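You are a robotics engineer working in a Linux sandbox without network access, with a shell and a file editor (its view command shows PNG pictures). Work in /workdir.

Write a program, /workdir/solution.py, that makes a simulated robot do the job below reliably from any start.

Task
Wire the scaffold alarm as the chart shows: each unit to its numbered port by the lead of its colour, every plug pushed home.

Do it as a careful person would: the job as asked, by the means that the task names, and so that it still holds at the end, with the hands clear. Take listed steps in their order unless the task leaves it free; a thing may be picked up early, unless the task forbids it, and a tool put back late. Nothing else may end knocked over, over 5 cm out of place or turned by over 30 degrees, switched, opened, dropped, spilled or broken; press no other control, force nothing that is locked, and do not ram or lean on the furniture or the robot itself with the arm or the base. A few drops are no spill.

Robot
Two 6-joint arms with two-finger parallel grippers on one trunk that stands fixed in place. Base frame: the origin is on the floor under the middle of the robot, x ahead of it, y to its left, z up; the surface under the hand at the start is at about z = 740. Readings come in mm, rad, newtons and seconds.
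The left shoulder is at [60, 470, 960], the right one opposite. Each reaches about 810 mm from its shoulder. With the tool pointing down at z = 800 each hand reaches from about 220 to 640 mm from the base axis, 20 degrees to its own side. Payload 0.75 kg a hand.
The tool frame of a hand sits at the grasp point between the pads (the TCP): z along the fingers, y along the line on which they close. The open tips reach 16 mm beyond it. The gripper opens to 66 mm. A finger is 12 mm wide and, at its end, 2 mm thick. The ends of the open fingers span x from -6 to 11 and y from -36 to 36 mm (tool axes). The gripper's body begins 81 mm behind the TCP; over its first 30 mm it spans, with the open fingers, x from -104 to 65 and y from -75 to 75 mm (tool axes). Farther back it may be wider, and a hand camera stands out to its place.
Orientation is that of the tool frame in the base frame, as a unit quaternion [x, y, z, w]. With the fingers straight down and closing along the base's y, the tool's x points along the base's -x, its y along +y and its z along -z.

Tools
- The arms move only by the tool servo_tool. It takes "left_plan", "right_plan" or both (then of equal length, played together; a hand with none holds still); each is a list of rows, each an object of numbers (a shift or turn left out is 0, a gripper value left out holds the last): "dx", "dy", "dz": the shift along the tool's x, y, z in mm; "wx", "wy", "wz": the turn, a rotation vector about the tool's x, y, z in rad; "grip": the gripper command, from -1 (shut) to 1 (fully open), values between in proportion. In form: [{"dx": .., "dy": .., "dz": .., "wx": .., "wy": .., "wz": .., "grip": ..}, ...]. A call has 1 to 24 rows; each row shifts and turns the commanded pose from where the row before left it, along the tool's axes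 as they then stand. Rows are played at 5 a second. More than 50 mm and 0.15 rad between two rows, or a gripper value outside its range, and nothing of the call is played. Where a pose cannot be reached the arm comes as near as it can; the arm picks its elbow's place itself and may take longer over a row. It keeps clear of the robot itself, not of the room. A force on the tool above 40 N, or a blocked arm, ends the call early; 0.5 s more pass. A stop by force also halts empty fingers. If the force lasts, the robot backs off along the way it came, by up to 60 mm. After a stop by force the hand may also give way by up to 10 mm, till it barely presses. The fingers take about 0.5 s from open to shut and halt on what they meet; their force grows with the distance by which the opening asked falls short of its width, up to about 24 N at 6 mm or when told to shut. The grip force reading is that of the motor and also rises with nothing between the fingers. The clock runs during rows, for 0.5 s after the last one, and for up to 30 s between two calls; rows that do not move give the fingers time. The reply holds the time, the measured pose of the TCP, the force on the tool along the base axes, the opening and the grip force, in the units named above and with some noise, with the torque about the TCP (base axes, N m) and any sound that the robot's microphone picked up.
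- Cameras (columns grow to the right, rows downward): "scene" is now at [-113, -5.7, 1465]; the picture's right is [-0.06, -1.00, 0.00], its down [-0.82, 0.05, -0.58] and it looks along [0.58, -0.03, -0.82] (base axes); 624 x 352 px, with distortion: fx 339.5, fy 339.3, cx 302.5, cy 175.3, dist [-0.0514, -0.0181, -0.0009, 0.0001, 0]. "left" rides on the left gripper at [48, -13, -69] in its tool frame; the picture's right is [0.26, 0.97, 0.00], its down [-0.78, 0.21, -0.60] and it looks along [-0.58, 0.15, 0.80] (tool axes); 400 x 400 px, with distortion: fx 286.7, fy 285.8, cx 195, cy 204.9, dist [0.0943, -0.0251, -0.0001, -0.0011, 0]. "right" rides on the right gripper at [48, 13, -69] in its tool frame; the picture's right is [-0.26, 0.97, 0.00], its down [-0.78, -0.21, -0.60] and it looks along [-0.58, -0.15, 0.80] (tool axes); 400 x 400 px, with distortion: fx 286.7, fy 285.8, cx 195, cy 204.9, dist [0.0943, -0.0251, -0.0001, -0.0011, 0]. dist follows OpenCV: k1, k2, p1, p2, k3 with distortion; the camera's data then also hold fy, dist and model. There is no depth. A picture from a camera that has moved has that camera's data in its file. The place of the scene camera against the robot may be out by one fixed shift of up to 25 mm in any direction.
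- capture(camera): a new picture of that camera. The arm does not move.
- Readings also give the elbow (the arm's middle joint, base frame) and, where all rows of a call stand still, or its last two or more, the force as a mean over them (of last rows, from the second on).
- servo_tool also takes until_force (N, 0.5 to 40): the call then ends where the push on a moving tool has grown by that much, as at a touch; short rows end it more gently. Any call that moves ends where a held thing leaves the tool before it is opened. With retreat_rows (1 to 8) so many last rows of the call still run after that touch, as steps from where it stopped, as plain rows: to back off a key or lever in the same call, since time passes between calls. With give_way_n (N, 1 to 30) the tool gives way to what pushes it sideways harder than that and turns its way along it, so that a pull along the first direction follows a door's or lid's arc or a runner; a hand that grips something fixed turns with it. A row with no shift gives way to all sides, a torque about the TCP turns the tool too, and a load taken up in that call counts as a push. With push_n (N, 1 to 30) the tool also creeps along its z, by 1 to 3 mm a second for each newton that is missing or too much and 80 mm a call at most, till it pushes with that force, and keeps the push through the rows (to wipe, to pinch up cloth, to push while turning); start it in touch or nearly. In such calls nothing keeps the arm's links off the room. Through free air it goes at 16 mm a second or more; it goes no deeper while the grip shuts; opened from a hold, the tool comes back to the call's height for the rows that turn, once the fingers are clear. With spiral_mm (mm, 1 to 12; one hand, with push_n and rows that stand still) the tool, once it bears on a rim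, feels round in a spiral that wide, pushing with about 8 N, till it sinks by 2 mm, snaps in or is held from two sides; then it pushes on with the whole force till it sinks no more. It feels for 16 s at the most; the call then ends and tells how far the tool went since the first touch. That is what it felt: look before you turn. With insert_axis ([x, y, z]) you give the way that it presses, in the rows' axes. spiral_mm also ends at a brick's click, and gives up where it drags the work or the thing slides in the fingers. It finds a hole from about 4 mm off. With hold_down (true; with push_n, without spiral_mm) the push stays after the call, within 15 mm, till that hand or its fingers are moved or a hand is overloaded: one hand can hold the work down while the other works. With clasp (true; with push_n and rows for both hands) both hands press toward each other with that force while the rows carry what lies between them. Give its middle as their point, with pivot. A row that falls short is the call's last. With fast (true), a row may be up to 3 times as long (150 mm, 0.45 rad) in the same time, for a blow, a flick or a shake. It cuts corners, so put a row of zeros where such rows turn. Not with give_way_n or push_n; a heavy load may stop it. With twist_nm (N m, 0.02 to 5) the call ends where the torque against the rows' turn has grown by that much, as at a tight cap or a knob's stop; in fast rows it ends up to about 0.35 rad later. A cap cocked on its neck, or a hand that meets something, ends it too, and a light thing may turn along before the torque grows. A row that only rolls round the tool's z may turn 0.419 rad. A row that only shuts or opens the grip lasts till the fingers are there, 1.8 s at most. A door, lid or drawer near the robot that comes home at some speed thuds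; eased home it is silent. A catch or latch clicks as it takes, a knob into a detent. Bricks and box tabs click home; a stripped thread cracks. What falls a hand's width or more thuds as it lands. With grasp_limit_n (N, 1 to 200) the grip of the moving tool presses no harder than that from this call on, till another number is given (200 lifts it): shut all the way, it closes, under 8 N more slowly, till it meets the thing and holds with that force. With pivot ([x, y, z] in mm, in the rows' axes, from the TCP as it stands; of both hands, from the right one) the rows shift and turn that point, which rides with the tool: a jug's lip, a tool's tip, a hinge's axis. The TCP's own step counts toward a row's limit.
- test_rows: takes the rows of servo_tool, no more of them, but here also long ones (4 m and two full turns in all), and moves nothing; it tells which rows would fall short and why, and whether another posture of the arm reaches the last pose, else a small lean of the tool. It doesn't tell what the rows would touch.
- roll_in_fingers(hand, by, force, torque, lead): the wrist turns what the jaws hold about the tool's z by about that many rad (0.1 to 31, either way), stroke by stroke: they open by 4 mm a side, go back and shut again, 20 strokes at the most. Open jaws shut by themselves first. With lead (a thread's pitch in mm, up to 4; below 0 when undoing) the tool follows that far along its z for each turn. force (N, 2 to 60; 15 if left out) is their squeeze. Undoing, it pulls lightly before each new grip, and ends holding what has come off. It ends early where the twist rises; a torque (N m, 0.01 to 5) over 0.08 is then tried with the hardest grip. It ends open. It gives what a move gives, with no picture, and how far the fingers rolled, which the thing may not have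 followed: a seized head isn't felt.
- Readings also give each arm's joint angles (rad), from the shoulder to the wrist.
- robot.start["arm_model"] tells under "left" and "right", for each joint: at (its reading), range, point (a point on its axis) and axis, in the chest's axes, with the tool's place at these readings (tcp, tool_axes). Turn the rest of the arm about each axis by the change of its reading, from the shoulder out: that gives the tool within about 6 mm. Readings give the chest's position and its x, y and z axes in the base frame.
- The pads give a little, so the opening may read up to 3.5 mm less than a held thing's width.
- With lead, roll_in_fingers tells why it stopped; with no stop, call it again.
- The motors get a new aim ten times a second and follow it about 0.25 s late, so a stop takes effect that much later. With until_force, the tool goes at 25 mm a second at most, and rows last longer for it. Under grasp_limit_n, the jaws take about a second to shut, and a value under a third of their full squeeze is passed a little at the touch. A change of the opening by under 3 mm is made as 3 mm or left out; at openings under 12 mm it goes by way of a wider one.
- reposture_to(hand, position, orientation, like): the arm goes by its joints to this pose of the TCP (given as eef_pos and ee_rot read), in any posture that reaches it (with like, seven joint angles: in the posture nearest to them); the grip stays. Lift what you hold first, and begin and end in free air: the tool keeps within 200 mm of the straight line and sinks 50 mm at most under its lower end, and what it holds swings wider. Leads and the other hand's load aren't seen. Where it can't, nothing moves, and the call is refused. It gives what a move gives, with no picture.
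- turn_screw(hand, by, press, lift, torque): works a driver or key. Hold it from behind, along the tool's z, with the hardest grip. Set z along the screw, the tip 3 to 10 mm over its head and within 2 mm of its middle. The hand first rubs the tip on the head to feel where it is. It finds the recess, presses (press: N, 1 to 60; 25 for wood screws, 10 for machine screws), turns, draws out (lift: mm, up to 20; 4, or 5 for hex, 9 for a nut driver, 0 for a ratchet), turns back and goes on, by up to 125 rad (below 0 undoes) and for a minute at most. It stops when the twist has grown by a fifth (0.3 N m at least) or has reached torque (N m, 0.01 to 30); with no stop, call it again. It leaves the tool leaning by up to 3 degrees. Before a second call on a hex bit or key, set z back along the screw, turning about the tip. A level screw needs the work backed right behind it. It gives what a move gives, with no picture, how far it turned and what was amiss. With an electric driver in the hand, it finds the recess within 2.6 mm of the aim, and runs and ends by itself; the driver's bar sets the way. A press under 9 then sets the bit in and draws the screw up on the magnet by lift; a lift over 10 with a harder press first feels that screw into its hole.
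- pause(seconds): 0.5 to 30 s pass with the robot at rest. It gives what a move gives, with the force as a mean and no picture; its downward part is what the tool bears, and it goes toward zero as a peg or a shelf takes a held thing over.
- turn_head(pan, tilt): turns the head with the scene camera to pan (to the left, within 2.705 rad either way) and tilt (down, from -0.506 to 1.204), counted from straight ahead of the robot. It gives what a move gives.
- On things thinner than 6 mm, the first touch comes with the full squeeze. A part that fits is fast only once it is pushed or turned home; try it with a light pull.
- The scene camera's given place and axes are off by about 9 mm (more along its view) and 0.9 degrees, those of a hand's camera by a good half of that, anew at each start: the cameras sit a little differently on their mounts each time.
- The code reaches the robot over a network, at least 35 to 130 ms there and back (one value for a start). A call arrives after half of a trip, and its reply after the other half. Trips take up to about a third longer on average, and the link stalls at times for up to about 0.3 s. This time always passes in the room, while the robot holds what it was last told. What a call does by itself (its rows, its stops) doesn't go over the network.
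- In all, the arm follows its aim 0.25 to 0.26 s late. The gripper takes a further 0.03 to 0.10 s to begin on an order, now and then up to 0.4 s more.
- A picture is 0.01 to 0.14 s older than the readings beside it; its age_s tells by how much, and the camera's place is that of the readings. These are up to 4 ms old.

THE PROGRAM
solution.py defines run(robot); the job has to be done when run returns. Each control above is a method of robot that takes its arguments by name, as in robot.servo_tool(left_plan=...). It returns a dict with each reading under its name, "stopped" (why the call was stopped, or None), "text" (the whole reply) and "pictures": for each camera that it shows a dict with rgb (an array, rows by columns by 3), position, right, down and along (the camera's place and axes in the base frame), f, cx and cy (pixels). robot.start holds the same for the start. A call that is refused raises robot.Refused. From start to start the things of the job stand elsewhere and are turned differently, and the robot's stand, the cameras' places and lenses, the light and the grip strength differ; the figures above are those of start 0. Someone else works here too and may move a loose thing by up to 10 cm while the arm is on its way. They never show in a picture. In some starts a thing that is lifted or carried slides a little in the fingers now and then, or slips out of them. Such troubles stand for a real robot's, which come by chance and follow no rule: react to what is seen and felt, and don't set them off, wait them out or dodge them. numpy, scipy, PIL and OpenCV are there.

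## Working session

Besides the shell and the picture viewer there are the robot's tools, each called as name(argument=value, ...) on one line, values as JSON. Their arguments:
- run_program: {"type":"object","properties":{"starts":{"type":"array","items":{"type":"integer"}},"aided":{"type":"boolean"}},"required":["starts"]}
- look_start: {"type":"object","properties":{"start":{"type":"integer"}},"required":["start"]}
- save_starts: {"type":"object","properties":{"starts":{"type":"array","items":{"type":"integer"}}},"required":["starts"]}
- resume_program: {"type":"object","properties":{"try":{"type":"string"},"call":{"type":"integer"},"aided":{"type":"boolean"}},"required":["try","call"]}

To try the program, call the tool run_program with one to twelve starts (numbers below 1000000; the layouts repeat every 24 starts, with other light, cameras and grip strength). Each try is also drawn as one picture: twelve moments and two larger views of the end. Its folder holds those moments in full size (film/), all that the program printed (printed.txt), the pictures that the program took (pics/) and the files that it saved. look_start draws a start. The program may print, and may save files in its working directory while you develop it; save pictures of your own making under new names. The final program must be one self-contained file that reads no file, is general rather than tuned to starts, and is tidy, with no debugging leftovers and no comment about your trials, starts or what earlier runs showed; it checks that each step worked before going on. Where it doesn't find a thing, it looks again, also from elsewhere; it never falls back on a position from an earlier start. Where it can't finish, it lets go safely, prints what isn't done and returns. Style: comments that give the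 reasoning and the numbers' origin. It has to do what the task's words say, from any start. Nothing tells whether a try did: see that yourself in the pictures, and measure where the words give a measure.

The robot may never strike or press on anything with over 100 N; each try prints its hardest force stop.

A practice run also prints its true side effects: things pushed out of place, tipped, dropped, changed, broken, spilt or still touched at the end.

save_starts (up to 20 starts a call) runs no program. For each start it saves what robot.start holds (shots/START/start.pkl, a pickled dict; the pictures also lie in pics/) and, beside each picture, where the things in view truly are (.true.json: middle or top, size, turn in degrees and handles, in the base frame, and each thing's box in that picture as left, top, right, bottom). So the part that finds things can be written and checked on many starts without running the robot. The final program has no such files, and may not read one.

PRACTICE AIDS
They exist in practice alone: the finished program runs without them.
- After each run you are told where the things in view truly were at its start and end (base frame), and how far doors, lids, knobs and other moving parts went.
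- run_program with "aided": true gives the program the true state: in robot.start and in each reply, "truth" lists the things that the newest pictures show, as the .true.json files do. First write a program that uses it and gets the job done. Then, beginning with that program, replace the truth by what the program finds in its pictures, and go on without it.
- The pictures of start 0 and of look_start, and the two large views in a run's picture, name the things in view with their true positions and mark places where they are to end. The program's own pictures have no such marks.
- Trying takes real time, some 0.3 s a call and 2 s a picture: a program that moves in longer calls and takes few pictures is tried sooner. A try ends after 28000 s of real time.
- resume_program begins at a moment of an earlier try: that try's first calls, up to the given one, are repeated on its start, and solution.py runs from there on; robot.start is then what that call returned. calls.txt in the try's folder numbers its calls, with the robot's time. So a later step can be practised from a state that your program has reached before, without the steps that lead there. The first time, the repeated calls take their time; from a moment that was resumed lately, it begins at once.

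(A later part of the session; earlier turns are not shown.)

```bash
cd /workdir && cat src/g_job.py
```

```text
# ---------------------------------------------------------------------------------------------
# The job

TABLE_Z = 740.0

# Poses for the left hand (the right one's are mirrored).  The first looks at the units from a safe
# height; the others see sockets from many sides, which is what tells the wrist's errors apart.
CALIBRATION_POSES = [(-170, 290, 190, 0, 0.2, 0), (-120, 350, 120, -0.6, 0.35, 0), (-95, 285, 75, 0, 0.35, 0),
                     (-120, 190, 130, 0.65, 0.35, 0), (-95, 100, 70, 0, 0.45, 0), (-100, 10, 80, 0, 0.45, -0.2),
                     (-120, 170, 115, -0.8, 0.35, 0)]
# Looking along the row from 170 mm up, a picture shows the table's whole depth and 200 mm of its length.
SWEEP_POSES = [(-140, y, 170, -np.pi / 2, 0, 0) for y in (130, 280, 430, 590)]

# A socket's funnel catches a pin 1.7 mm off.  These offsets in y and z are tried in turn: the camera
# tells the pin's height less well than its place to the side, and the soft arm leaves it 1 mm low.
PECKS = [(0, 1), (0, 3), (0, -1), (0, 1), (2, 1), (-2, 1), (0, 5), (0, -3)]
# The pin's depth, the push and the rocking across it, step by step.  A pin slides in freely for 3 mm
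# and snaps at 5 to 25 N.  It wedges at a slant of 5 degrees, which 2 mm at the fingers give it, so
# a plug that doesn't go is rocked, with enough force to overcome the joints' friction.
PUSHES = [(2, 0, 0), (4, 3, 0), (5, 7, 0), (6, 12, 0), (7, 18, 0), (8, 22, 7), (9, 24, 11), (9, 29, 11), (9, 29, 14), (9, 35, 11)]
# Force and rocking for pressing a latched plug up to the face, and for pulling one out, which takes
# up to 25 N and what wedging adds.
PRESSES = [(10, 0), (18, 7), (22, 7)]
PULLS = [(-8, 0), (-15, 7), (-22, 10), (-28, 10), (-34, 12)]
# The round in which it is rocked, sideways and up: mostly in the plane in which it pivots.
ROCKING = np.array([(0, 0, -1), (0, 0, -1), (0, 0.6, 0), (0, 0, 1), (0, 0, 1), (0, -0.6, 0), (0, 0, 0)])
# The cords of finished leads arch up to 80 mm over the table; a plug is carried over them.
CARRY_HEIGHT = 105.0
# A lead takes two attempts if all goes well, and is left after this many.
MOST_ATTEMPTS = 14


class Job:
    def __init__(self, robot):
        self.robot = robot
        self.calibration = Calibration(TABLE_Z)
        self.bench = Bench(self.calibration)
        self.arms = [Arm(robot, index, self.calibration) for index in (0, 1)]
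        # The arm that is over the table, and the plug that it holds, in tool axes.
        self.busy = None
        self.held = None
        self.attempts = dict.fromkeys(CHART, 0)
        self.failures = dict.fromkeys(SOCKETS, 0)
        self.pressed = set()

    # -- getting about

    def park(self, arm):
        """Put a hand up in front of its shoulder, out of the head camera's view of the row."""
        origin, site = self.calibration.site()
        pose = np.r_[(np.array([300, 400 * arm.side, TABLE_Z + 260]) - origin) @ site, 0, 0, 0]
        way = way_to(arm, self.bench, pose, 130, arm.opening) if arm is self.busy else [pose]
        try:
            if way and not arm.astray:
                arm.move(*way, step=45)
        except Failed as failure:
            print("Going by the joints instead:", failure)
            way = None
        if arm.astray or not way:
            arm.start_over(pose)
        self.busy = None

    def travel(self, arm, goal, height, opening=None, step=40.0):
        """Only one arm is over the table at a time."""
        if self.busy not in (None, arm):
            self.park(self.busy)
        self.busy = arm
        way = way_to(arm, self.bench, goal, height, max(arm.opening, opening or 0))
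        if way is None:
            raise Failed(f"no clear way for the {arm.name} hand")
        arm.move(*way, step=step, opening=opening)

    def visit(self, arm, pose):
        """Take the open hand to about this pose for a look; False if it can't go there."""
        pose = arm.easiest(pose, np.arange(0, 150, 20), np.arange(-0.3, 0.31, 0.1), np.arange(0, 0.5, 0.1))
        if pose is None or self.bench.clearance(pose[None], 66.0)[0] < 8:
            return False
        try:
            self.travel(arm, pose, 70, 66.0)
        except Failed as failure:
            print("Another view is needed:", failure)
            self.let_go()
            return False
        return True

    # -- looking

    def locate_row(self):
        for arm in self.arms:
            self.park(arm)
        for pan, tilt in ((0.0, 0.85), (0.3, 0.75), (-0.3, 0.75), (0.0, 1.0)):
            self.robot.turn_head(pan=pan, tilt=tilt)
            row, quality = find_row(View(self.robot.capture(camera="scene")["pictures"]["scene"]), TABLE_Z)
            print('row', row, quality)  #dbg
            if quality > 0.5:
                return self.calibration.set_row(*row)
        raise Failed("the row of units was not found")

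    def calibrate(self, arm):
        """Sight sockets from all calibration poses; if they don't fit together, begin anew a little aside."""
        for aside in (0 * X, -20 * X - 35 * Y + 10 * Z, -10 * X + 35 * Y + 20 * Z):
            values, sightings, counted = self.calibration.values.copy(), list(self.calibration.sightings), 0
            for pose in CALIBRATION_POSES:
                if self.visit(arm, arm.mirrored(shifted(pose, aside))):
                    view = arm.look()
                    if counted < 2 and align_row(view) < 0.45:
                        continue
                    sockets = find_sockets(view, SOCKETS, 12)
                    self.calibration.add(arm, arm.joints, view, sockets)
                    counted += len(sockets)
            print('calibrated', arm.name, counted, round(self.calibration.miss, 2), self.calibration.values[:4], np.concatenate(self.calibration.of(arm)) * ([1e3] * 6 + [1] * 3 + [1e3] * 3))  #dbg
            if counted >= 10 and self.calibration.miss < 0.8:
                return
            self.calibration.values, self.calibration.sightings = values, sightings
        raise Failed(f"the {arm.name} arm could not be calibrated")

    def observe(self, arm, least=CLEAR_LIKENESS):
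        view = arm.look()
        view.paint = paint_maps(view)
        self.bench.take_in(view, least)
        return view

    def survey(self, spot, yaw, least=CLEAR_LIKENESS):
        """A view along yaw with spot between the open fingers, from the nearer hand that can give one."""
        pose = np.r_[spot[:2] - 90 * frame(yaw)[:2, 0], 140, yaw, 0, 0]
        for arm in sorted(self.arms, key=lambda arm: np.linalg.norm(arm.from_shoulder(pose)) - 150 * (arm is self.busy)):
            if self.visit(arm, pose):
                return self.observe(arm, least)
        return None

    def search(self, colour):
        """Look for a lead's missing plugs: where one should be, then from other sides and farther
        off, then again for anything faintly like one, and at last everywhere."""
        spots = grid([-60, -180], np.arange(-540, 541, 180))
        for end in self.bench.seated.intersection(CHART[colour]):
            spots = spots[np.linalg.norm(spots - SOCKETS[end][:2], axis=1) < LEAD_LENGTH + 90]
        for least, count in ((CLEAR_LIKENESS, 12), (FAINT_LIKENESS, 3), (CLEAR_LIKENESS - 0.07, 3 * len(spots))):
            done = set()
            while self.bench.missing(colour) and len(done) < count:
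                trace = self.bench.trace(colour)
                views = {(*spot, yaw) for spot in (trace.place[:2], *spots) for yaw in (-np.pi / 2, 0.0, np.pi / 2)}
                view = min(views - done, key=lambda view: np.linalg.norm(view[:2] - trace.place[:2]) + 80 * abs(wrap(view[2] - trace.yaw)))
                done.add(view)
                self.survey(np.array(view[:2]), view[2], least)
                print('   search', colour, np.round(view, 1), least, [(p.place[:2].round().tolist(), round(np.degrees(p.yaw)), round(float(p.likeness), 2)) for p in self.bench.loose[colour]])  #dbg
        if self.bench.missing(colour):
            # What the fingers once missed may have been a plug after all.
            self.bench.misses = []

    def inspect(self):
        """Look at every filled socket.  Gives the best sight and the gap of each plug that isn't seen to be home."""
        unsure, side = {socket: [] for socket in self.bench.seated}, self.busy.side if self.busy else 1
        for socket in sorted(unsure, key=lambda socket: -side * SOCKETS[socket][1]):
            # Seen along the row, a gap at the face lies across the picture.
            inward = -np.copysign(np.pi / 2, SOCKETS[socket][1] + self.calibration.values[1])
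            for yaw, ahead in ((inward, 0), (inward, 70), (inward / 2, 0), (0.0, 0)):
                view = self.survey(SOCKETS[socket] - 55 * X - ahead * frame(yaw)[:, 0], yaw) if socket in unsure else None
                for other, (plug, gap) in socket_gaps(view, self.bench.seated).items() if view else ():
                    print('   inspect', other, round(float(plug.likeness), 2), round(-plug.place[0] - BODY_HALF[0], 1), round(gap, 1))  #dbg
                    if other in unsure:
                        unsure[other].append((plug, gap))
                        gaps = [gap for plug, gap in unsure[other] if plug.likeness > FAINT_LIKENESS]
                        # Half the limit will do from one picture.
                        if gaps and np.median(gaps) < HOME_GAP * min(len(gaps) / 2 + 0.1, 1):
                            del unsure[other]
        return {socket: max(sights, key=lambda sight: sight[0].likeness) for socket, sights in unsure.items() if sights}

    # -- handling

    def options(self, plug, socket):
        """The ways to deal with a plug, the best first.  After failures the order is shaken up, so
        that the same thing isn't tried again."""
        options = options_for(self.arms, self.bench, plug, socket)
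        shake = np.random.default_rng(self.failures[socket]).random(len(options)) * min(self.failures[socket], 3) * 0.4
        options = [option._replace(cost=option.cost + more + 0.15 * (option.arm is not self.busy)) for option, more in zip(options, shake)]
        return sorted(options, key=lambda option: option.cost)

    def approach(self, plug, socket):
        """Go over a plug and look at it from close by, till the best way to take it begins where
        the hand is.  Gives the plug as it lies now, that way, and the last view."""
        looked = view = None
        for _ in range(4):
            for option in self.options(plug, socket)[:40]:
                hover = option.arm.unwound(hover_poses(option.grasp[None])[0])
                change = hover - option.arm.pose()
                if looked is not option.arm or np.linalg.norm(change[:3]) > 25 or np.any(np.abs(change[3:]) > [0.45, 0.3, 0.3]):
                    if way_to(option.arm, self.bench, hover, 65, max(option.arm.opening, WAY_OPENING)):
                        break
                elif option.arm.may_go(option.grasp):
                    return plug, option, view
                print('   may not', np.degrees(option.grasp[3:]).round())  #dbg
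            else:
                self.bench.lose(plug)
                raise Failed(f"the {plug.colour} plug can't be taken where it lies")
            print('PLUG', plug.colour, socket, plug.place.round(), round(np.degrees(plug.yaw)), round(float(plug.likeness), 2), option.arm.name, 'cost', round(option.cost, 2), 'yaw, tilt, roll', np.degrees(option.grasp[3:]).round(), 'rest', option.rest, 'DRAG' * option.drag)  #dbg
            self.travel(option.arm, hover, 65, WAY_OPENING)
            looked = option.arm
            # Only this view counts now.
            plug.likeness = 0.0
            view = self.observe(looked)
            near = [seen for seen in self.bench.loose[plug.colour] if seen is not plug and np.linalg.norm(seen.place - plug.place) < 60]
            if plug in self.bench.loose[plug.colour]:
                self.bench.lose(plug)
            if not near:
                self.bench.misses.append(plug)
                raise Failed(f"the {plug.colour} plug is no longer where it was")
            plug = min(near, key=lambda seen: np.linalg.norm(seen.place - plug.place))
            print('   seen', plug.place.round(1), round(np.degrees(plug.yaw)), round(float(plug.likeness), 2), plug.axes[2].round(2))  #dbg
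        raise Failed(f"the {plug.colour} plug doesn't show clearly")

    def line_up(self, arm, plug, down, opening):
        """Bring the fingertips over a pose at a plug, till the readings agree with it."""
        axes = descent_axes(plug, down)
        arm.move(shifted(down, 30 * axes[:, 2]), opening=opening, step=20)
        for height in (17, 21, 17, 21, 17):
            arm.move(shifted(down, height * axes[:, 2]), step=8)
            off = (arm.pose() - down)[:3] @ axes
            print('   above', height, off.round(1))  #dbg
            if height == 17 and np.all(np.abs(off[:2]) < [4, 2.5]):
                break

    def lower(self, arm, plug, down, gaps):
        """Lower the fingers round a plug through these heights over a pose, to a light touch at the
        most.  Gives the height at which the readings then put their tips."""
        free, up = arm.force()[2], descent_axes(plug, down)[:, 2]
        for gap in gaps:
            arm.move(shifted(down, gap * up), step=8, free=gap > 5)
            height, load = (arm.pose() - down)[:3] @ up, arm.force()[2] - free
            print('   down', gap, ((arm.pose() - down)[:3] @ frame(down[3])).round(1), round(load))  #dbg
            if gap < 5 and height > gap + 1.5 and load > 3.5:
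                break
        # Fingers that rub hard on the table jam as they close.
        if load > 8:
            arm.relax()
        # On a cord the tips stop at 4 mm, on a plug at 12.
        if height > max(7.5, 0 if plug.hangs() else plug.place[2] - 3):
            raise Failed(f"the fingers didn't get down beside the {plug.colour} plug")
        return height

    def drag(self, arm, plug, grasp):
        """Take a plug by its cord, and draw it along the table towards the open middle."""
        self.line_up(arm, plug, grasp, GRASP_OPENING + 4)
        self.lower(arm, plug, grasp, (8, 3, -1, -4))
        arm.grip(0.0)
        shift = np.clip([-120 - grasp[0], np.clip(grasp[1], -480, 480) - grasp[1], 4], -70, 70)
        self.bench.lose(plug)
        arm.move(shifted(grasp, shift), step=15, free=False)
        print('   dragged', arm.opening, shift); arm.look()  #dbg
        plug.place = plug.place + shift
        self.release(arm, 0 * X)

    def pick(self, arm, plug, grasp, view, attempt):
        """Take a plug a little behind its middle, which keeps the fingers off the face.  Where a cord or
        a neighbour is in the way, they come down elsewhere and slide there along the table."""
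        on_table, opening, heading = not plug.hangs(), grasp_opening(grasp[3] - plug.yaw), frame(plug.yaw)[:, 0]
        # After failures other places are liked best, as the picture may not show what is in the way.
        liked = (-3, -6, -27, 0)[attempt % 4]
< truncated lines 260-365 >
...7 or near[0] < -4.5:
                break
        lag = arm.joints_for(self.pin_pose(socket, angles, -2, aside)[None])[0] - arm.aim
        arm.heard("snap")
        outcome, places, leeway = "jammed", [], 3.3 + PIN_TIP * abs(self.slant(angles[0]))
        for depth, force, rocking in (step for step in PUSHES if step[1] <= most):
            self.work(arm, self.pin_pose(socket, angles, depth, aside), lag, force, rocking)
            if "snap" in arm.sounds:
                if not arm.reply["stopped"]:
                    self.work(arm, self.pin_pose(socket, angles, PIN_LENGTH, aside), lag, min(force, 22), 0)
                break
            places.append(self.pin_place(arm, socket))
            gain = places[-1] - places[0]
            # In the hole the first three steps gain 2 to 5 mm, on the face next to nothing.
            if len(places) == 3 and (gain[0] < 1.3 or places[-1][0] > PIN_LENGTH - 0.5):
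                outcome = "missed" if -2 < places[-1][0] < 6 else "misjudged"
                if outcome == "misjudged":
                    self.learn_from_touch(arm, socket)
                break
            if np.linalg.norm(gain[1:]) > leeway:
                outcome = "slid"
                break
            if len(places) == 3:
                # With its pin in the hole, the plug pivots level between the fingers as the hand goes on.
                self.held = self.held.pivoted(GRIP_POINT, self.slant(angles[0]) * Y)
        # A plug that was creeping in may snap at the last moment.
        arm.relax()
        return "home" if arm.heard("snap") else outcome

    def pull(self, arm):
        """Draw the held plug out of its socket.  It wedges on the way out as it does on the way in."""
        pose = arm.pose()
        lag = arm.lags_at(pose).mean(0)
        for force, rocking in PULLS:
            self.work(arm, shifted(pose, -4 * X), lag, force, rocking)
            if self.held.on(*arm.tool()).pin()[0] < 1:
                break
        arm.relax()
        if self.held.on(*arm.tool()).pin()[0] > 1:
            raise Failed(f"the {self.held.colour} plug is stuck")

    def bring(self, arm, socket):
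        """Carry the held plug to a socket from above, so that it shoves no cord ahead of it."""
        self.travel(arm, self.pin_pose(socket, self.pin_angles(arm, socket), -17), CARRY_HEIGHT, step=30)

    def shed(self, arm, socket):
        """Rid the plug's front of a cord that it may have brought along: back away till the cord has
        sprung back, come again from above, and wipe down the face past the socket."""
        angles = self.pin_angles(arm, socket)
        arm.move(self.pin_pose(socket, angles, -80), step=20)
        arm.look()  #dbg
        self.bring(arm, socket)
        arm.look()  #dbg
        wipe = np.array([self.pin_pose(socket, angles, depth, (0, z)) for depth, z in ((-17, 16), (-5, 16), (-5, -9), (-24, -9), (-17, 0))])
        if self.bench.clearance(wipe, arm.opening).min() > 2:
            arm.move(*wipe, step=12, free=False)

    def insert(self, arm, socket):
        self.bring(arm, socket)
        if socket in self.bench.proud:
            self.shed(arm, socket)
        self.bench.tried.add(socket)
        self.bench.proud.discard(socket)
        outcomes = Counter()
        while outcomes["jammed"] < 3 and outcomes["misjudged"] < 3 and outcomes["slid"] < 2:
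            peck = outcomes["missed"] + outcomes["slid"] + outcomes["jammed"] // 2
            if peck >= len(PECKS):
                break
            self.check_held(arm)
            guess = self.held  #dbg
            # Three misses suggest that the plug has turned in the fingers; a coloured one shows that plainly.
            trust = 0.3 if peck == 3 and self.held.colour in HUES else 1.0
            self.held = fit_held(arm.look(0.0), self.held.on(*arm.tool()), trust).within(*arm.tool())
            print('   held', arm.opening, 'pin', ((self.held.pin() - guess.pin()) @ guess.axes).round(1), 'pitch', round(np.degrees(np.arcsin(self.held.axes[:, 0] @ guess.axes[:, 2]))), round(float(self.held.likeness), 2), 'grip', ((GRIP_POINT - self.held.place) @ self.held.axes).round(1)); note(self.held, guess, socket)  #dbg
            angles = self.pin_angles(arm, socket)
            # A hard push would snap the plug in even on a cord, so that is kept for a second go.
            outcome = self.push(arm, socket, angles, PECKS[peck], np.inf if outcomes["jammed"] else 30)
            print('   ' + outcome, np.degrees(angles).round())  #dbg
            if outcome == "home":
                self.bench.seated.add(socket)
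                self.held = None
                return self.release(arm, -X)
            outcomes[outcome] += 1
            if outcome in ("jammed", "slid"):
                self.pull(arm)
            arm.move(self.pin_pose(socket, angles, -8), self.pin_pose(socket, angles, -17), step=8, free=False)
            if outcome == "jammed" and outcomes[outcome] == 1:
                self.shed(arm, socket)
        raise Failed(f"the {self.held.colour} plug didn't go into {socket}")

    def press_home(self, plug, socket):
        """Push a plug that stands proud farther in.  The fingers take its boot, which is round however
        the plug is rolled; at a tilt of 21 degrees their front edges lie flat against its body."""
        choices = [(cost + abs(tilt - 0.37), arm, tilt, roll) for arm in self.arms
                   for tilt, roll, cost in zip(TILTS, *insert_options(arm, self.bench, socket, TILTS))]
        cost, arm, *angles = min(choices, key=lambda choice: choice[0])
        if not np.isfinite(cost):
            raise Failed(f"no hand gets at {socket}")
        pose = np.r_[plug.place + (BOOT_END - 1) * plug.axes[:, 0], 0.0, angles]
        self.travel(arm, hover_poses(pose[None])[0], CARRY_HEIGHT, GRASP_OPENING)
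        self.line_up(arm, plug, pose, GRASP_OPENING)
        self.lower(arm, plug, pose, (8, 3, 0))
        arm.grip(0.0)
        print('   boot', socket, arm.name, np.degrees(angles).round(), arm.opening); arm.look()  #dbg
        if arm.opening < 3:
            raise Failed(f"the fingers missed the plug in {socket}")
        pose = arm.pose()
        lag = arm.lags_at(pose).mean(0)
        for force, rocking in PRESSES:
            arm.press(shifted(pose, 2 * X), lag, GRIP_POINT, force * X + rocking * ROCKING @ frame(0.0, 0.0, pose[5]).T)
            print('   press', force, (arm.pose() - pose)[:3].round(1), arm.force().round(), arm.sounds)  #dbg
        arm.relax()
        print('   relaxed', (arm.pose() - pose)[:3].round(1), arm.force().round(), arm.sounds)  #dbg
        self.release(arm, -X)

    def release(self, arm, away):
        """Open, and draw the fingers out along their own plane before leaving in the given direction."""
        if self.held:
            self.bench.lose(self.held.on(*arm.tool()))
            self.held = None
        arm.grip(RELEASE_OPENING)
        pose = arm.pose()
        up = frame(pose[3], 0.0, pose[5])[:, 2]
        arm.move(shifted(pose, 20 * up + 8 * away), shifted(pose, 20 * up + 40 * away + 20 * Z), step=15)

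    def put_down(self, arm, rest):
        axes = hand_axes(*rest[3:])
        lowest = min((self.held.corners() - GRIP_POINT) @ axes[2])
        rest = np.r_[rest[:2], max(rest[2], -lowest) + 1, rest[3:]]
        self.travel(arm, shifted(rest, 14 * Z), 45, step=25)
        arm.move(rest, step=8, free=False)
        print('   put down', self.held.on(*arm.tool()).place.round())  #dbg
        self.release(arm, 0 * X)

    def let_go(self, socket=None):
        """After a failure: lay down what is held, on its way to socket or else where it is, open the
        hand and lift it clear."""
        arm = self.busy
        try:
            if self.held and arm.opening > NARROWEST_HOLD:
                pose, turned = arm.pose(), np.pi * (self.held.axes[0, 0] > 0)
                rest = np.r_[min(pose[0], -85), pose[1], 7, pose[3:5], 0]
                if socket:
                    spots = resting_spots(self.arms, self.bench, self.held.on(*arm.tool()), socket)
                    better, cost = resting_pose(arm, self.bench, spots, turned, np.clip(self.held.pitch * np.cos(turned), 0, 0.6))
                    rest = better if np.isfinite(cost) else rest
                self.put_down(arm, rest)
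        except Failed as failure:
            print("Letting go where the hand is:", failure)
        try:
            if self.held or arm and arm.pose()[2] < 45:
                self.release(arm, -X * (arm.pose()[0] > -60))
        except Failed as failure:
            print("The hand is not clear yet:", failure)
        if arm and arm.astray:
            self.park(arm)

    # -- the order of work

    def next_lead(self):
        """A plug that is about to be buried goes first, then a lead's second end.  Else it is the lead
        nearest the row, so that none is dragged over another, unless it would bar the way to the next
        port or to a loose plug.  What is left for later gets buried, so only many failures put a lead back."""
        def cost(colour):
            sockets, plugs = self.bench.open_sockets(colour), self.bench.loose[colour] or [self.bench.trace(colour)]
            nearness, urgent = np.mean([plug.place[0] for plug in plugs]), any(map(self.bench.threatened, plugs))
            barring = sum(hindrance(self.arms, self.bench, socket) for socket in sockets if socket in PORT_Y)
            barring += 6 * any(map(self.bench.overhangs, sockets))
            failures = max(sum(self.failures[socket] for socket in sockets) - 4, 0)
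            return 500 * len(sockets) - 700 * urgent - nearness + 150 * barring + 200 * failures

        leads = [colour for colour in CHART if self.bench.open_sockets(colour) and self.attempts[colour] < MOST_ATTEMPTS]
        return min(leads, key=cost) if leads else None

    def next_end(self, colour):
        """The easier of a lead's loose plugs, and its socket: left plug to left socket, right to right."""
        plugs = sorted(self.bench.loose[colour], key=lambda plug: plug.place[1])
        sockets = sorted(self.bench.open_sockets(colour), key=lambda socket: SOCKETS[socket][1])
        if len(plugs) == 1:
            sockets.sort(key=lambda socket: np.linalg.norm(SOCKETS[socket] - plugs[0].place))

        ends = list(zip(plugs, sockets))
        costs = [min([option.cost for option in self.options(*end)], default=50) for end in ends]

        def cost(index):
            # A stiff cord shoves the other plug, who knows where, as its ends come together; that is
            # the worse, the harder that one is to take as it is.
            (plug, socket), (twin, _) = ends[index], ends[index - 1]
            shove = max(np.linalg.norm(twin.place - plug.place) - np.linalg.norm(twin.place - SOCKETS[socket]), 0)
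            return self.failures[socket] + costs[index] + shove / 100 * (1 + min(costs[index - 1], 4)) - 3 * self.bench.threatened(plug)

        return ends[min(range(len(ends)), key=cost)]

    def connect(self, colour):
        """Bring one plug of this lead a step on: into its socket, or to where it can be taken there from."""
        socket = self.bench.open_sockets(colour)[0]
        self.attempts[colour] += 1
        try:
            self.search(colour)
            if not self.bench.open_sockets(colour):
                return
            if not self.bench.loose[colour]:
                # Three such searches are enough.
                self.attempts[colour] += MOST_ATTEMPTS // 3
                raise Failed(f"no {colour} plug is to be seen")
            plug, socket = self.next_end(colour)
            plug, option, view = self.approach(plug, socket)
            if option.drag:
                self.failures[socket] += 1
                return self.drag(option.arm, plug, option.grasp)
            self.pick(option.arm, plug, option.grasp, view, self.failures[socket])
            if option.rest is None:
                self.bench.tow(colour, cord_end(socket))
                self.insert(option.arm, socket)
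            else:
                self.bench.tow(colour, option.rest)
                self.put_down(option.arm, option.rest)
        except Failed as failure:
            print("Trying again:", failure)
            self.failures[socket] += 1
            # A plug that is caught on another cord isn't carried any farther.
            self.let_go(None if isinstance(failure, Hindered) else socket)

    def mend(self, socket, plug, gap):
        """Deal with what was seen at a filled socket; False if all is well there.  A tug on its cord
        can draw a plug out by 2 mm while it stays latched, so it is pressed first.  One that stands
        proud even then has something under it, and is taken out again."""
        # An empty socket scores under 0.2.  Where pictures leave it open, the snap is trusted.
        empty, plain = plug.likeness < 0.3, plug.likeness > FAINT_LIKENESS
        if plain and gap > HOME_GAP and socket not in self.pressed:
            self.pressed.add(socket)
            try:
                self.press_home(plug, socket)
            except Failed as failure:
                print(f"Pressing the plug in {socket} ended early:", failure)
                self.let_go()
        elif empty or plain and gap > PROUD_GAP:
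            print(f"The plug in {socket} is not home.")
            self.bench.reopen(socket, plug)
            self.pressed.discard(socket)
        else:
            return False
        return True

    def prepare(self):
        self.locate_row()
        for arm in self.arms if self.calibration.values[1] > 0 else self.arms[::-1]:
            self.calibrate(arm)
            for pose in SWEEP_POSES:
                if self.visit(arm, arm.mirrored(pose)):
                    self.observe(arm)
        print('swept', {c: [(p.place[:2].round().tolist(), round(np.degrees(p.yaw)), round(float(p.likeness), 2)) for p in ps] for c, ps in self.bench.loose.items()})  #dbg
        for colour in CHART:
            if not self.bench.loose[colour]:
                self.search(colour)

    def wire(self):
        """Plug in all leads, then look them over, and mend what a tug on a cord has undone."""
        for _ in range(6):
            while colour := self.next_lead():
                self.connect(colour)
            if not any([self.mend(socket, *sight) for socket, sight in self.inspect().items()]):
                break


def run(robot):
    job = Job(robot)
    try:
        job.prepare()
        job.wire()
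    except (Failed, robot.Refused) as failure:
        print("Giving up:", failure)
    try:
        if job.held:
            job.let_go()
        if job.busy:
            job.park(job.busy)
    except (Failed, robot.Refused) as failure:
        print("The hand could not be put away:", failure)
    missing = [f"{colour} into {socket}" for colour in CHART for socket in job.bench.open_sockets(colour)]
    print("Not done: " + ", ".join(missing) if missing else "All sixteen plugs are home.")
```

```bash
cd /workdir && sed -n 255,370p src/g_job.py
```

```text
        """Take a plug a little behind its middle, which keeps the fingers off the face.  Where a cord or
        a neighbour is in the way, they come down elsewhere and slide there along the table."""
        on_table, opening, heading = not plug.hangs(), grasp_opening(grasp[3] - plug.yaw), frame(plug.yaw)[:, 0]
        # After failures other places are liked best, as the picture may not show what is in the way.
        liked = (-3, -6, -27, 0)[attempt % 4]
        along, narrow = landing(arm, self.bench, view, plug, grasp, liked) if on_table else (max(liked, -6), opening)
        print('   landing', along, narrow)  #dbg
        first, down = shifted(grasp, along * heading), shifted(grasp, np.clip(along, -6, 0) * heading)
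        self.line_up(arm, plug, first, narrow)
        height = self.lower(arm, plug, first, (8, 3, -1, -4) if on_table else (8, 3, 0))
        if np.any(first != down):
            arm.move(shifted(first, (height + 3) * Z), opening=opening + 3, step=8, free=False)
            arm.move(shifted(down, 5 * Z), step=6, free=False)
            print('   slid in', ((arm.pose() - down)[:3] @ frame(down[3])).round(1), arm.force().round()); arm.look()  #dbg
            height = self.lower(arm, plug, down, (2, -1, -4))
        arm.grip(0.0)
        if arm.opening < 7:
            self.bench.misses.append(plug)
        # Where the tips touch the table, the height that is read for them is the readings' error.
        error = height if on_table and abs(height) < 3 else 0.0
        print('   width', arm.opening, 'F', arm.force().round())  #dbg
        if arm.opening > CLEAN_HOLD and abs(grasp[5]) < 0.35:
            # A cord beside the plug is caught too: close again above it.
            arm.grip(opening)
            arm.move(shifted(down, 12 * Z), step=8, free=False)
            arm.move(shifted(down, (5 + error) * Z), step=8, free=False)
            arm.grip(0.0)
            print('   width', arm.opening, 'F', arm.force().round())  #dbg
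        if not NARROWEST_HOLD < arm.opening < WIDEST_HOLD:
            self.bench.lose(plug)
            raise Failed(f"the fingers didn't close on the {plug.colour} plug")
        self.bench.forget(plug)
        # Closing has centred the plug between the fingers and squared it up with them.
        turned = np.pi * (np.cos(plug.yaw - grasp[3]) < 0)
        place = Plug(plug.colour, plug.place + error * Z, plug.axes).within(*arm.tool()).place * [1, 0, 1]
        self.held = Plug(plug.colour, place, hand_axes(0.0, arm.pose()[4]).T @ frame(turned, perch(plug)))
        if not on_table:
            self.pull(arm)
            arm.move(shifted(arm.pose(), -12 * X), step=8, free=False)
            return
        # A cord that lies over the plug's nose would be carried along, so the nose is drawn out first.
        nose = plug.place + np.outer(np.arange(0, PIN_TIP, 3), heading) + BODY_HALF[2] * Z
        back = shifted(arm.pose(), 3 * Z - 30 * heading)
        covered = along <= 0 and sample(clutter(view, plug), view.pixels(nose)).max() > 0.5
        if covered and np.isfinite(grasp_costs(arm, self.bench, back[None])[0]):
            width = arm.opening
            arm.move(back, step=10, free=False)
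            print('   drawn back', arm.opening); arm.look()  #dbg
            if arm.opening > max(width + 0.5, CLEAN_HOLD):
                self.release(arm, 0 * X)
                raise Failed(f"a cord has got between the fingers and the {plug.colour} plug")
        if arm.opening > SQUARE_HOLD:
            # Held across its corners, it may roll square once it is off the table.
            arm.move(shifted(arm.pose(), 10 * Z), step=8, free=False)
            print('   lifted', arm.opening)  #dbg

    def check_held(self, arm):
        if arm.opening < NARROWEST_HOLD:
            raise Failed(f"the {self.held.colour} plug has slipped out")

    def pin_pose(self, socket, angles, depth, aside=(0, 0)):
        """The pose with this tilt and roll that puts the held plug's pin that deep in socket."""
        axes = hand_axes(0.0, *angles)
        return np.r_[SOCKETS[socket] + np.r_[depth, aside] - axes @ (self.held.pin() - GRIP_POINT), 0.0, angles]

    def pin_place(self, arm, socket):
        return self.held.on(*arm.tool()).pin() - SOCKETS[socket]

    def slant(self, tilt):
        """How far the held plug's nose is up when the hand has this tilt."""
        return tilt - np.arctan2(self.held.axes[2, 0], -self.held.axes[0, 0])

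    def pin_angles(self, arm, socket):
        """The tilt and roll for pushing the held plug into socket: level, if the row leaves room for that."""
        slants = np.radians([0, -2, 2, -4, 4, -7, 7, -10, 10, -14, 14])
        tilts = slants - self.slant(0.0)
        # The fingers may come 2.5 mm nearer to the face than was planned, when the hold was still unknown.
        rolls, costs = insert_options(arm, self.bench, socket, tilts, self.held.place + 2.5 * self.held.axes[:, 0])
        costs += np.abs(slants) / 0.05
        behind, _, above = (GRIP_POINT - self.held.place) @ self.held.axes * [-1, 1, 1]
        if not (np.isfinite(costs.min()) and behind < 14 and above < 10 and arm.opening < SQUARE_HOLD):
            raise Failed(f"the {self.held.colour} plug sits badly in the fingers")
        return tilts[costs.argmin()], rolls[costs.argmin()]

    def work(self, arm, pose, lag, force, rocking):
        """Push or pull the held plug along the sockets' axis, rocking it meanwhile."""
        forces = force * X + rocking * ROCKING @ frame(0.0, 0.0, pose[5]).T
        try:
            arm.press(pose, lag, self.held.place, forces if rocking else forces[:1])
        except Failed:
            # With the joints' friction in the reading, a firm push may end at the robot's 40 N.
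            self.check_held(arm)
        print('   work', force, rocking, self.held.on(*arm.tool()).pin().round(1), arm.force().round(), arm.sounds, (arm.reply["stopped"] or "")[:7])  #dbg

    def learn_from_touch(self, arm, socket):
        """The pin is on the face.  A picture tells a plug's direction much better than its distance,
        so what is believed of the held one is moved along the line of sight till it agrees."""
        sight = self.held.place - arm.mount[0]
        self.held = self.held.on(sight * (0.7 - self.pin_place(arm, socket)[0]) / (arm.tool()[1] @ sight)[0], np.eye(3))

    def push(self, arm, socket, angles, aside, most):
        """Lead the pin to the socket and push it along its axis, up to the given force, till it snaps.
        Gives "home", "jammed", "missed", "misjudged" if the face is met much too early or too late, or
        "slid" if the hand moves across it, which a pin in the hole allows by 2.5 mm at most."""
        # Coming on in even steps keeps each joint on one side of its play.
        for _ in range(3):
            for depth in (-12, -6, -2):
                arm.move(self.pin_pose(socket, angles, depth, aside), step=8, free=depth < -3)
            print('   near', aside, self.pin_place(arm, socket).round(1), 'slant', round(np.degrees(self.slant(angles[0]))))  #dbg
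            near = self.pin_place(arm, socket)
            if np.linalg.norm(near[1:] - aside) < 1.7 or near[0] < -4.5:
                break
        lag = arm.joints_for(self.pin_pose(socket, angles, -2, aside)[None])[0] - arm.aim
        arm.heard("snap")
        outcome, places, leeway = "jammed", [], 3.3 + PIN_TIP * abs(self.slant(angles[0]))
        for depth, force, rocking in (step for step in PUSHES if step[1] <= most):
```

```bash
cd /workdir && cat src/f_plan.py src/e_bench.py
```

```text
# ---------------------------------------------------------------------------------------------
# Choosing poses

# The fingers' opening on the way, when coming down over a plug (4 mm to spare on each side) and
# when letting go.
WAY_OPENING, GRASP_OPENING, RELEASE_OPENING = 36.0, 21.0, 20.0
# The opening reads 8 mm on a plug's boot, 11.7 to 12.2 on its body, and up to 16 across its corners
# or with a cord caught beside it.  These limits lie between.
NARROWEST_HOLD, CLEAN_HOLD, SQUARE_HOLD, WIDEST_HOLD = 10.0, 12.6, 13.8, 17.0
# A plug stays level, so the hand has one tilt from the table to the socket.  Under 12 degrees the
# fingers lean against the row, over 40 the camera meets the table.
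TILTS = np.radians([12, 16, 20, 24, 28, 32, 36, 40])
ROLLS = np.radians([0, -8, 8, -16, 16, -24, 24, -32, 32, -40, 40])
# The hand may be turned against a plug by this much: closing squares the plug up.
SKEWS = np.radians([0, -14, 14, -27, 27])


def grasp_opening(skew):
    """Across a skewed plug the fingers' own width takes up room."""
    return GRASP_OPENING + 22 * abs(np.sin(skew))


def grasp_poses(places, yaws, tilts, rolls, opening=GRASP_OPENING, floor=0.0):
    """Poses with the fingers astride plugs at places, and their tips at the height of floor."""
    angles = np.column_stack(np.broadcast_arrays(yaws, tilts, rolls))
    tips = finger_points(opening)[:6] @ hand_axes(*angles.T).transpose(0, 2, 1)
    up = frame(angles[:, 0], 0.0, angles[:, 2])[:, :, 2]
    return np.column_stack([places - up * ((tips[..., 2].min(1) + places[..., 2] - floor) / up[:, 2])[:, None], angles])


def hover_poses(grasps):
    """Above and behind grasps, where the camera sees the plug well under the fingertips."""
    heading = frame(grasps[:, 3])[:, :, 0]
    return grasps + np.column_stack([52 * Z - 18 * heading, np.zeros((len(grasps), 3))])


def grasp_costs(arm, bench, poses, opening=GRASP_OPENING):
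    """What speaks against each of these poses for taking a plug."""
    costs = arm.effort(poses) + 0.3 * arm.effort(hover_poses(poses)) + ((poses[:, 4] - 0.4) / 0.6) ** 2
    able = np.isfinite(costs)
    costs[able] += bench.crowding(poses[able], opening)
    # Near the row, the way down to the table leads past the seated plugs.
    for height in (15, 30):
        near = np.isfinite(costs) & (poses[:, 0] > -90) & (poses[:, 2] < SOCKET_Z - 10)
        costs[near] += np.where(bench.clearance(shifted(poses[near], height * Z), opening) < 3, np.inf, 0)
    return costs


def grasps_of(arm, bench, plug, turned, tilt):
    """The costs and poses for taking a plug, turned by 0 or pi against the hand, so that it is level
    when the hand has this tilt.  A rolled or skewed hand gets past the row, the robot's plate and
    the wrist's stop, but holds less surely."""
    floor, own_roll = (plug.place[2] - BODY_HALF[2], plug.roll) if plug.hangs() else (0.0, 0.0)
    found = []
    for skew in SKEWS[:1] if plug.hangs() else SKEWS:
        rolls, opening = ROLLS[:5] if skew else ROLLS, grasp_opening(skew)
        # Under a hanging plug there is no table that would stop the lower finger of a rolled hand.
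        poses = grasp_poses(plug.place, plug.yaw + turned + skew, tilt + perch(plug) * np.cos(turned), rolls + own_roll,
                            0.0 if plug.hangs() else opening, floor)
        costs = grasp_costs(arm, bench, poses, opening) + (rolls / 0.3) ** 2 + (skew / 0.36) ** 2
        found += [(cost, pose) for cost, pose in zip(costs, poses) if np.isfinite(cost)]
    return found


def descent_axes(plug, pose):
    """Axes whose z a hand comes down along: straight down to the table, but in the fingers' own plane
    round a hanging plug."""
    return frame(pose[3], 0.0, pose[5] * plug.hangs())


def perch(plug):
    """The pitch of a plug that rests on cords, less what the fingers will press out of it."""
    return 0.7 * plug.pitch * (plug.place[2] > 9)


def landing(arm, bench, view, plug, grasp, liked):
    """How far along a lying plug the fingertips should come down, and how wide open, so that they
    meet no other lead at the height of its top.  Beyond the body's ends they can be nearly shut."""
    heading, opening = frame(plug.yaw)[:, 0], grasp_opening(grasp[3] - plug.yaw)
    axes, others = hand_axes(*grasp[3:]), clutter(view, plug)
    choices = []
    for along, narrower in grid(np.arange(-39, 22, 3), [0, 4, 9]):
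        pose = shifted(grasp, along * heading)
        tips = finger_points(opening - narrower)[:6] @ axes.T + pose[:3]
        beyond = np.abs((tips - plug.place) @ heading).min() > BODY_HALF[0] + 2
        if (beyond or narrower < 9) and np.isfinite(grasp_costs(arm, bench, pose[None], opening)[0]):
            tips[:, 2] = plug.place[2] + BODY_HALF[2]
            choices.append((3 * sample(others, view.pixels(tips)).max() + (abs(along - liked) + narrower) / 30, along, opening - narrower))
    return min(choices, default=(0, 0, opening))[1:]


def insert_options(arm, bench, socket, tilts, place=GRIP_POINT):
    """For each tilt, the best roll about the plug's axis for pushing it into socket, and its cost.
    The plug's middle is at this place in tool axes."""
    tilt, roll = grid(tilts, np.radians(np.arange(-48, 49, 6))).T
    home = np.column_stack([SOCKETS[socket] - X * BODY_HALF[0] - hand_axes(0.0, tilt, roll) @ (place - GRIP_POINT), 0 * tilt, tilt, roll])
    # Under a push, the commanded pose lies some 25 mm beyond the true one.
    costs = np.max([arm.effort(shifted(home, X * along)) for along in (-35, 0, 12)], axis=0) + (roll / 0.9) ** 2
    able = np.isfinite(costs)
    costs[able] += bench.crowding(home[able], RELEASE_OPENING)
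    costs = costs.reshape(len(tilts), -1)
    return roll[costs.argmin(1)], costs.min(1)


def socket_cost(arms, bench, socket):
    """How hard a socket is for the arm that it suits best; 4 stands for out of reach."""
    return min(4.0, *(insert_options(arm, bench, socket, TILTS[::2])[1].min() for arm in arms))


def hindrance(arms, bench, socket):
    """How much harder a plug in this socket would make the open ones beside it."""
    beside = [other for other in PORT_Y.keys() - bench.seated if 0 < abs(PORT_Y[other] - SOCKETS[socket][1]) < 40]
    before = sum(socket_cost(arms, bench, other) for other in beside)
    bench.seated.add(socket)
    after = sum(socket_cost(arms, bench, other) for other in beside)
    bench.seated.remove(socket)
    return after - before


def resting_spots(arms, bench, plug, socket):
    """Places and yaws in which to lay a plug down on its way to socket, and the cost of each: that
    of going on from there, and of how far its cord has to be dragged and bent."""
    x, y, yaws = grid([-85, -125, -165], SOCKETS[socket][1] + np.arange(-240, 241, 40), np.radians(np.arange(-90, 91, 30))).T
    places = np.column_stack([x, y, np.full(len(x), BODY_HALF[2])])
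    costs = np.full(len(x), np.inf)
    for arm in arms:
        for tilt, cost in zip(TILTS, insert_options(arm, bench, socket, TILTS)[1]):
            if np.isfinite(cost):
                costs = np.minimum(costs, cost + grasp_costs(arm, bench, grasp_poses(places, yaws, tilt, 0.0)))
    # Nearer the row, the cords of finished leads lie thicker.
    costs += np.linalg.norm(places - plug.place, axis=1) / 300 + np.abs(wrap(yaws - plug.yaw)) / 4 + x / 250 + 1
    for other in sum(bench.loose.values(), []):
        if other is not plug:
            costs[np.linalg.norm(places - other.place, axis=1) < 55] += 2
    for end in bench.seated.intersection(CHART[plug.colour]):
        costs[np.linalg.norm(places - SOCKETS[end], axis=1) > TETHER - 20] = np.inf
    return places, yaws, costs


def resting_pose(arm, bench, spots, turned, tilt):
    """The best pose, and its cost, for laying down on one of the spots a plug that this arm holds
    with this tilt, and turned by this angle against the hand."""
    places, yaws, costs = spots
    poses = grasp_poses(places, yaws + turned, tilt, 0.0)
    costs = costs + grasp_costs(arm, bench, poses)
    return poses[costs.argmin()], costs.min()


# A way to deal with a plug: which arm takes it in which pose, where it lays it down again, if at all,
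# and whether it merely drags it by its cord.
Option = namedtuple("Option", "cost arm grasp rest drag", defaults=(None, False))


def options_for(arms, bench, plug, socket):
    """Ways to get a plug to socket.  Laying it down in between is only thought of where there is no
    good way in one grasp; then the hand may also take it from its pin's end.  The last resort is its
    cord, which runs straight for some 20 mm behind the boot."""
    options = []
    for arm in arms:
        for tilt, more in zip(TILTS, insert_options(arm, bench, socket, TILTS)[1]):
            if np.isfinite(more):
                options += [Option(cost + more, arm, pose) for cost, pose in grasps_of(arm, bench, plug, 0.0, tilt)]
    if all(option.cost > 3.5 for option in options):
        spots = resting_spots(arms, bench, plug, socket)
        for arm, turned, tilt in product(arms, (0.0, np.pi), (0.0, *TILTS[::2])):
            grasps = grasps_of(arm, bench, plug, turned, tilt)
            rest, more = resting_pose(arm, bench, spots, turned, tilt) if grasps else (None, np.inf)
            if np.isfinite(more):
                options += [Option(cost + more + 1.5, arm, pose, rest) for cost, pose in grasps]
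    if all(option.cost > 7 for option in options) and not plug.hangs():
        for arm, turned, tilt, behind in product(arms, (0.0, np.pi), (0.0, *TILTS[::2]), (28, 42)):
            cord = Plug(plug.colour, plug.place - behind * frame(plug.yaw)[:, 0], frame(plug.yaw))
            options += [Option(cost + 4 + behind / 14, arm, pose, drag=True) for cost, pose in grasps_of(arm, bench, cord, turned, tilt)]
    return options


def way_to(arm, bench, goal, height, opening):
    """Poses that lead to goal at about this height, clear of things and within the arm's reach; None
    if there are none.  Ways that go higher, that turn farther from the row, that tilt the hand less
    meanwhile or that go lower, down to 45 mm, are tried in the order of their extra effort."""
    start, goal = arm.pose(), arm.unwound(goal)
    ends = np.array([start, goal])
    # Where the ends are tight, or the passage over them, the rest of the way may be as tight.
    passage = max(min(bench.clearance(shifted(ends, height * Z), opening).min() for height in (15, 30)), 2.0)
    room = min(8.0, bench.clearance(ends, opening).min(), passage) - 1
    ways = grid([rise for rise in (0, 15, 35, 70, 120, -25, -50) if height + rise >= 45], [0, 55, 80, 110], [0, 0.2, 0.4])
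    for rise, back, upright in ways[np.argsort(np.abs(ways) @ [1.0, 0.4, 120.0] + 100 * (ways[:, 0] < 0))]:
        raised = np.maximum(ends, [-np.inf, -np.inf, height + rise, -np.inf, -np.inf, -np.inf])
        drawn = raised - [0, 0, 0, 0, upright, 0]
        if back:
            drawn[:, 0] = np.minimum(drawn[:, 0], -back)
        poses, last = [], start
        for pose in (raised[0], drawn[0], drawn[1], raised[1]):
            if min(np.abs((pose - other) * [1, 1, 1, 100, 100, 100]).max() for other in (last, goal)) > 3:
                poses.append(pose)
                last = pose
        route = arm.route(poses + [goal], 20.0)
        smooth = np.abs(np.diff(arm.joints_for(route), axis=0)).max() < 0.6
        if smooth and arm.strain(route).max() < 1.2 and bench.clearance(route, opening).min() > room:
            return poses + [goal]
    return None


# ---------------------------------------------------------------------------------------------
# What is on the table, and the room that it leaves for a hand

def finger_points(opening):
    """Points on the outer edges of both fingers, in tool axes from the grip point."""
    back, across, side = grid([0, 6, 12, 19, 27, 37, 50, 68, 86], [0, 0.5, 1], [-1, 1]).T
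    x = (-2 - 0.39 * back) * (1 - across) + (8 + 0.3 * back) * across
    return np.column_stack([x, side * (opening / 2 + np.minimum(1.5 + 0.38 * back, 27)), 16.5 - back]) - GRIP_POINT


# The rest of the hand: the fingers' rail, the camera, the motor and the wrist.
PALM_POINTS = np.vstack([grid([-37, -6, 25], np.linspace(-75, 75, 9), [-72, -104]), grid([42, 65], [-25, 25], [-68, -92]),
                         grid([-104, -80, -55], [-30, 0, 30], [-90, -135]), grid([-40, 40], [-40, 40], [-135, -190])]) - GRIP_POINT

# Boxes, each by its lowest and highest corner.
ROW_BOXES = [[(-4, -BOARD_HALF, -50), (80, BOARD_HALF, BOARD_TOP)], [(0, -HUB_HALF, 0), (80, HUB_HALF, HUB_TOP)]]
ROW_BOXES += [[(0, y - UNIT_HALF, 0), (60, y + UNIT_HALF, UNIT_BOX_TOP)] for y in UNIT_Y.values()]
ROW_BOXES += [[(x, UNIT_Y[name] - half, UNIT_BOX_TOP), (60, UNIT_Y[name] + half, top)] for name, (x, half, top) in UNIT_TOP.items()]

# The robot keeps a hand off the plate that carries its arms: off all that is behind this x of the
# base frame and under this height over the table.
PLATE_X, PLATE_TOP = 180.0, 110.0


def cord_end(socket):
    """Where the cord leaves a plug that is home in socket."""
    return SOCKETS[socket] + (BOOT_END - BODY_HALF[0]) * X


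class Bench:
    """Which sockets are filled and where the loose plugs were last seen."""

    def __init__(self, calibration):
        self.calibration = calibration
        self.seated = set()
        # Sockets in which a plug may have been left hanging, and those from which one stands proud.
        self.tried, self.proud = set(), set()
        self.loose = {colour: [] for colour in CHART}
        # Guesses at plugs that have moved unseen.
        self.traces = {colour: [] for colour in CHART}
        # What looked like a plug, but was none from close by or to the fingers.
        self.misses = []

    def open_sockets(self, colour):
        return [socket for socket in CHART[colour] if socket not in self.seated]

    def missing(self, colour):
        return len(self.open_sockets(colour)) - len(self.loose[colour])

    def forget(self, plug):
        self.loose[plug.colour] = [other for other in self.loose[plug.colour] if other is not plug]

    def lose(self, plug):
        self.forget(plug)
        self.traces[plug.colour].append(plug)

    def credit(self, plug):
        """A plug's likeness, less something for each time that a hand has found nothing there."""
        return plug.likeness - 0.1 * sum(overlap(plug, other) for other in self.misses)

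    def reopen(self, socket, plug):
        self.seated.remove(socket)
        self.proud.add(socket)
        self.lose(plug)

    def trace(self, colour):
        """A guess at a missing plug: as it was lost, else a lead's length behind its twin, else before its unit."""
        if self.traces[colour]:
            return self.traces[colour][-1]
        for twin in self.loose[colour]:
            return Plug(colour, twin.place - LEAD_LENGTH * twin.axes[:, 0], frame(twin.yaw + np.pi))
        return Plug(colour, SOCKETS[CHART[colour][0]] - 130 * X, frame(0.0))

    def tow(self, colour, end):
        """One plug of a lead has been taken to end, which drags the other along the row till the cord is slack."""
        for twin in self.loose[colour]:
            self.lose(twin)
            slack = np.sqrt(max(TETHER ** 2 - (twin.place[0] - end[0]) ** 2, 0))
            twin.place[1] = np.clip(twin.place[1], end[1] - slack, end[1] + slack)

    def under_loop(self, colour):
        """The other plugs on which a half-done lead may come down once its second end is in: a cord
        stays within the ellipse that has its two ends as foci."""
        plugs = [plug for other in CHART if other != colour for plug in self.loose[other] + self.traces[other]]
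        return [plug for plug in plugs if len(self.open_sockets(colour)) == 1
                and sum(np.linalg.norm(plug.place - cord_end(socket)) for socket in CHART[colour]) < CORD_LENGTH + 15]

    def threatened(self, plug):
        """Whether a plug should be taken before another lead buries it, and can be without burying others."""
        return not self.under_loop(plug.colour) and any(plug in self.under_loop(colour) for colour in CHART)

    def overhangs(self, socket):
        """Whether a plug in this socket would stand over another lead's loose plug, or within a hand's half width of it."""
        plugs = [plug for colour in CHART if socket not in CHART[colour] for plug in self.loose[colour] + self.traces[colour]]
        return any(np.linalg.norm((plug.place - np.mean(seated_box(socket), axis=0))[:2]) < 55 for plug in plugs)

    def clearance(self, poses, opening):
        """For each of n poses, the hand's least distance from the row, the seated plugs and the
        robot's plate, and that of its palm from the table."""
        axes = hand_axes(poses[:, 3], poses[:, 4], poses[:, 5])
        points = np.float32(np.vstack([PALM_POINTS, finger_points(opening)]) @ axes.transpose(0, 2, 1) + poses[:, None, :3])
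        origin, site = self.calibration.site()
        least = np.minimum(points[:, :len(PALM_POINTS), 2].min(1) - 8,
                           np.maximum(points @ site[0] + origin[0] - PLATE_X, points[..., 2] - PLATE_TOP).min(1))
        lowest, highest = points.min(1), points.max(1)
        for low, high in np.float32(ROW_BOXES + [seated_box(socket) for socket in self.seated]):
            near = np.all((highest > low - 15) & (lowest < high + 15), axis=1)
            beyond = np.maximum(low - points[near], points[near] - high)
            distance = np.linalg.norm(np.maximum(beyond, 0), axis=-1) + np.minimum(beyond.max(-1), 0)
            least[near] = np.minimum(least[near], distance.min(1))
        return np.minimum(least, 15.0)

    def crowding(self, poses, opening):
        """A cost for passing close: infinite under 3 mm, which is twice what a hand is placed to."""
        room = self.clearance(poses, opening)
        return np.where(room < 3, np.inf, (np.maximum(9 - room, 0) / 8) ** 2)

    def plain(self, view):
        """The view without the seated plugs."""
        return view.without(corners(seated_box(socket)) for socket in self.seated)

    def take_in(self, view, least):
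        """Update the plugs from a view: add those that it shows, forget those that it should."""
        hanging = []
        for socket in self.tried - self.seated:
            plug = see_socket(view, socket)
            if plug and plug.likeness > least:
                if face_gap(plug) < HOME_GAP and socket not in self.proud:
                    self.seated.add(socket)
                else:
                    hanging.append(plug)
        plain = self.plain(view).without(plug.corners() for plug in hanging)
        for colour in CHART:
            wanted = len(self.open_sockets(colour))
            found = [plug for plug in hanging if plug.colour == colour]
            found += [plug for plug in find_lying(plain, colour) if self.credit(plug) > least] if wanted else []
            for plug in self.loose[colour]:
                same = [other for other in found if overlap(plug, other)]
                if np.linalg.norm(plug.place - view.place) < 0.85 * sight_range(view) and plain.shows(plug.corners()) > 0.9:
                    # Less will do to confirm a plug than to find one.
                    again = None if same or plug.hangs() else fit_lying(plain, colour, plug.place)
                    if again and self.credit(again) > FAINT_LIKENESS:
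                        found.append(again)
                    elif not same:
                        self.lose(plug)
                elif all(other.likeness < plug.likeness - 0.1 for other in same):
                    # A glimpse from afar or past a finger doesn't replace a better sight.
                    found = [other for other in found if other not in same] + [plug]
            found = self.loose[colour] = sorted(found, key=self.credit, reverse=True)[:wanted]
            # The traces nearest to known plugs have been followed up.
            traces = self.traces[colour]
            while len(traces) > self.missing(colour):
                traces.remove(min(traces, key=lambda trace: min([np.linalg.norm(trace.place - plug.place) for plug in found], default=0)))
```

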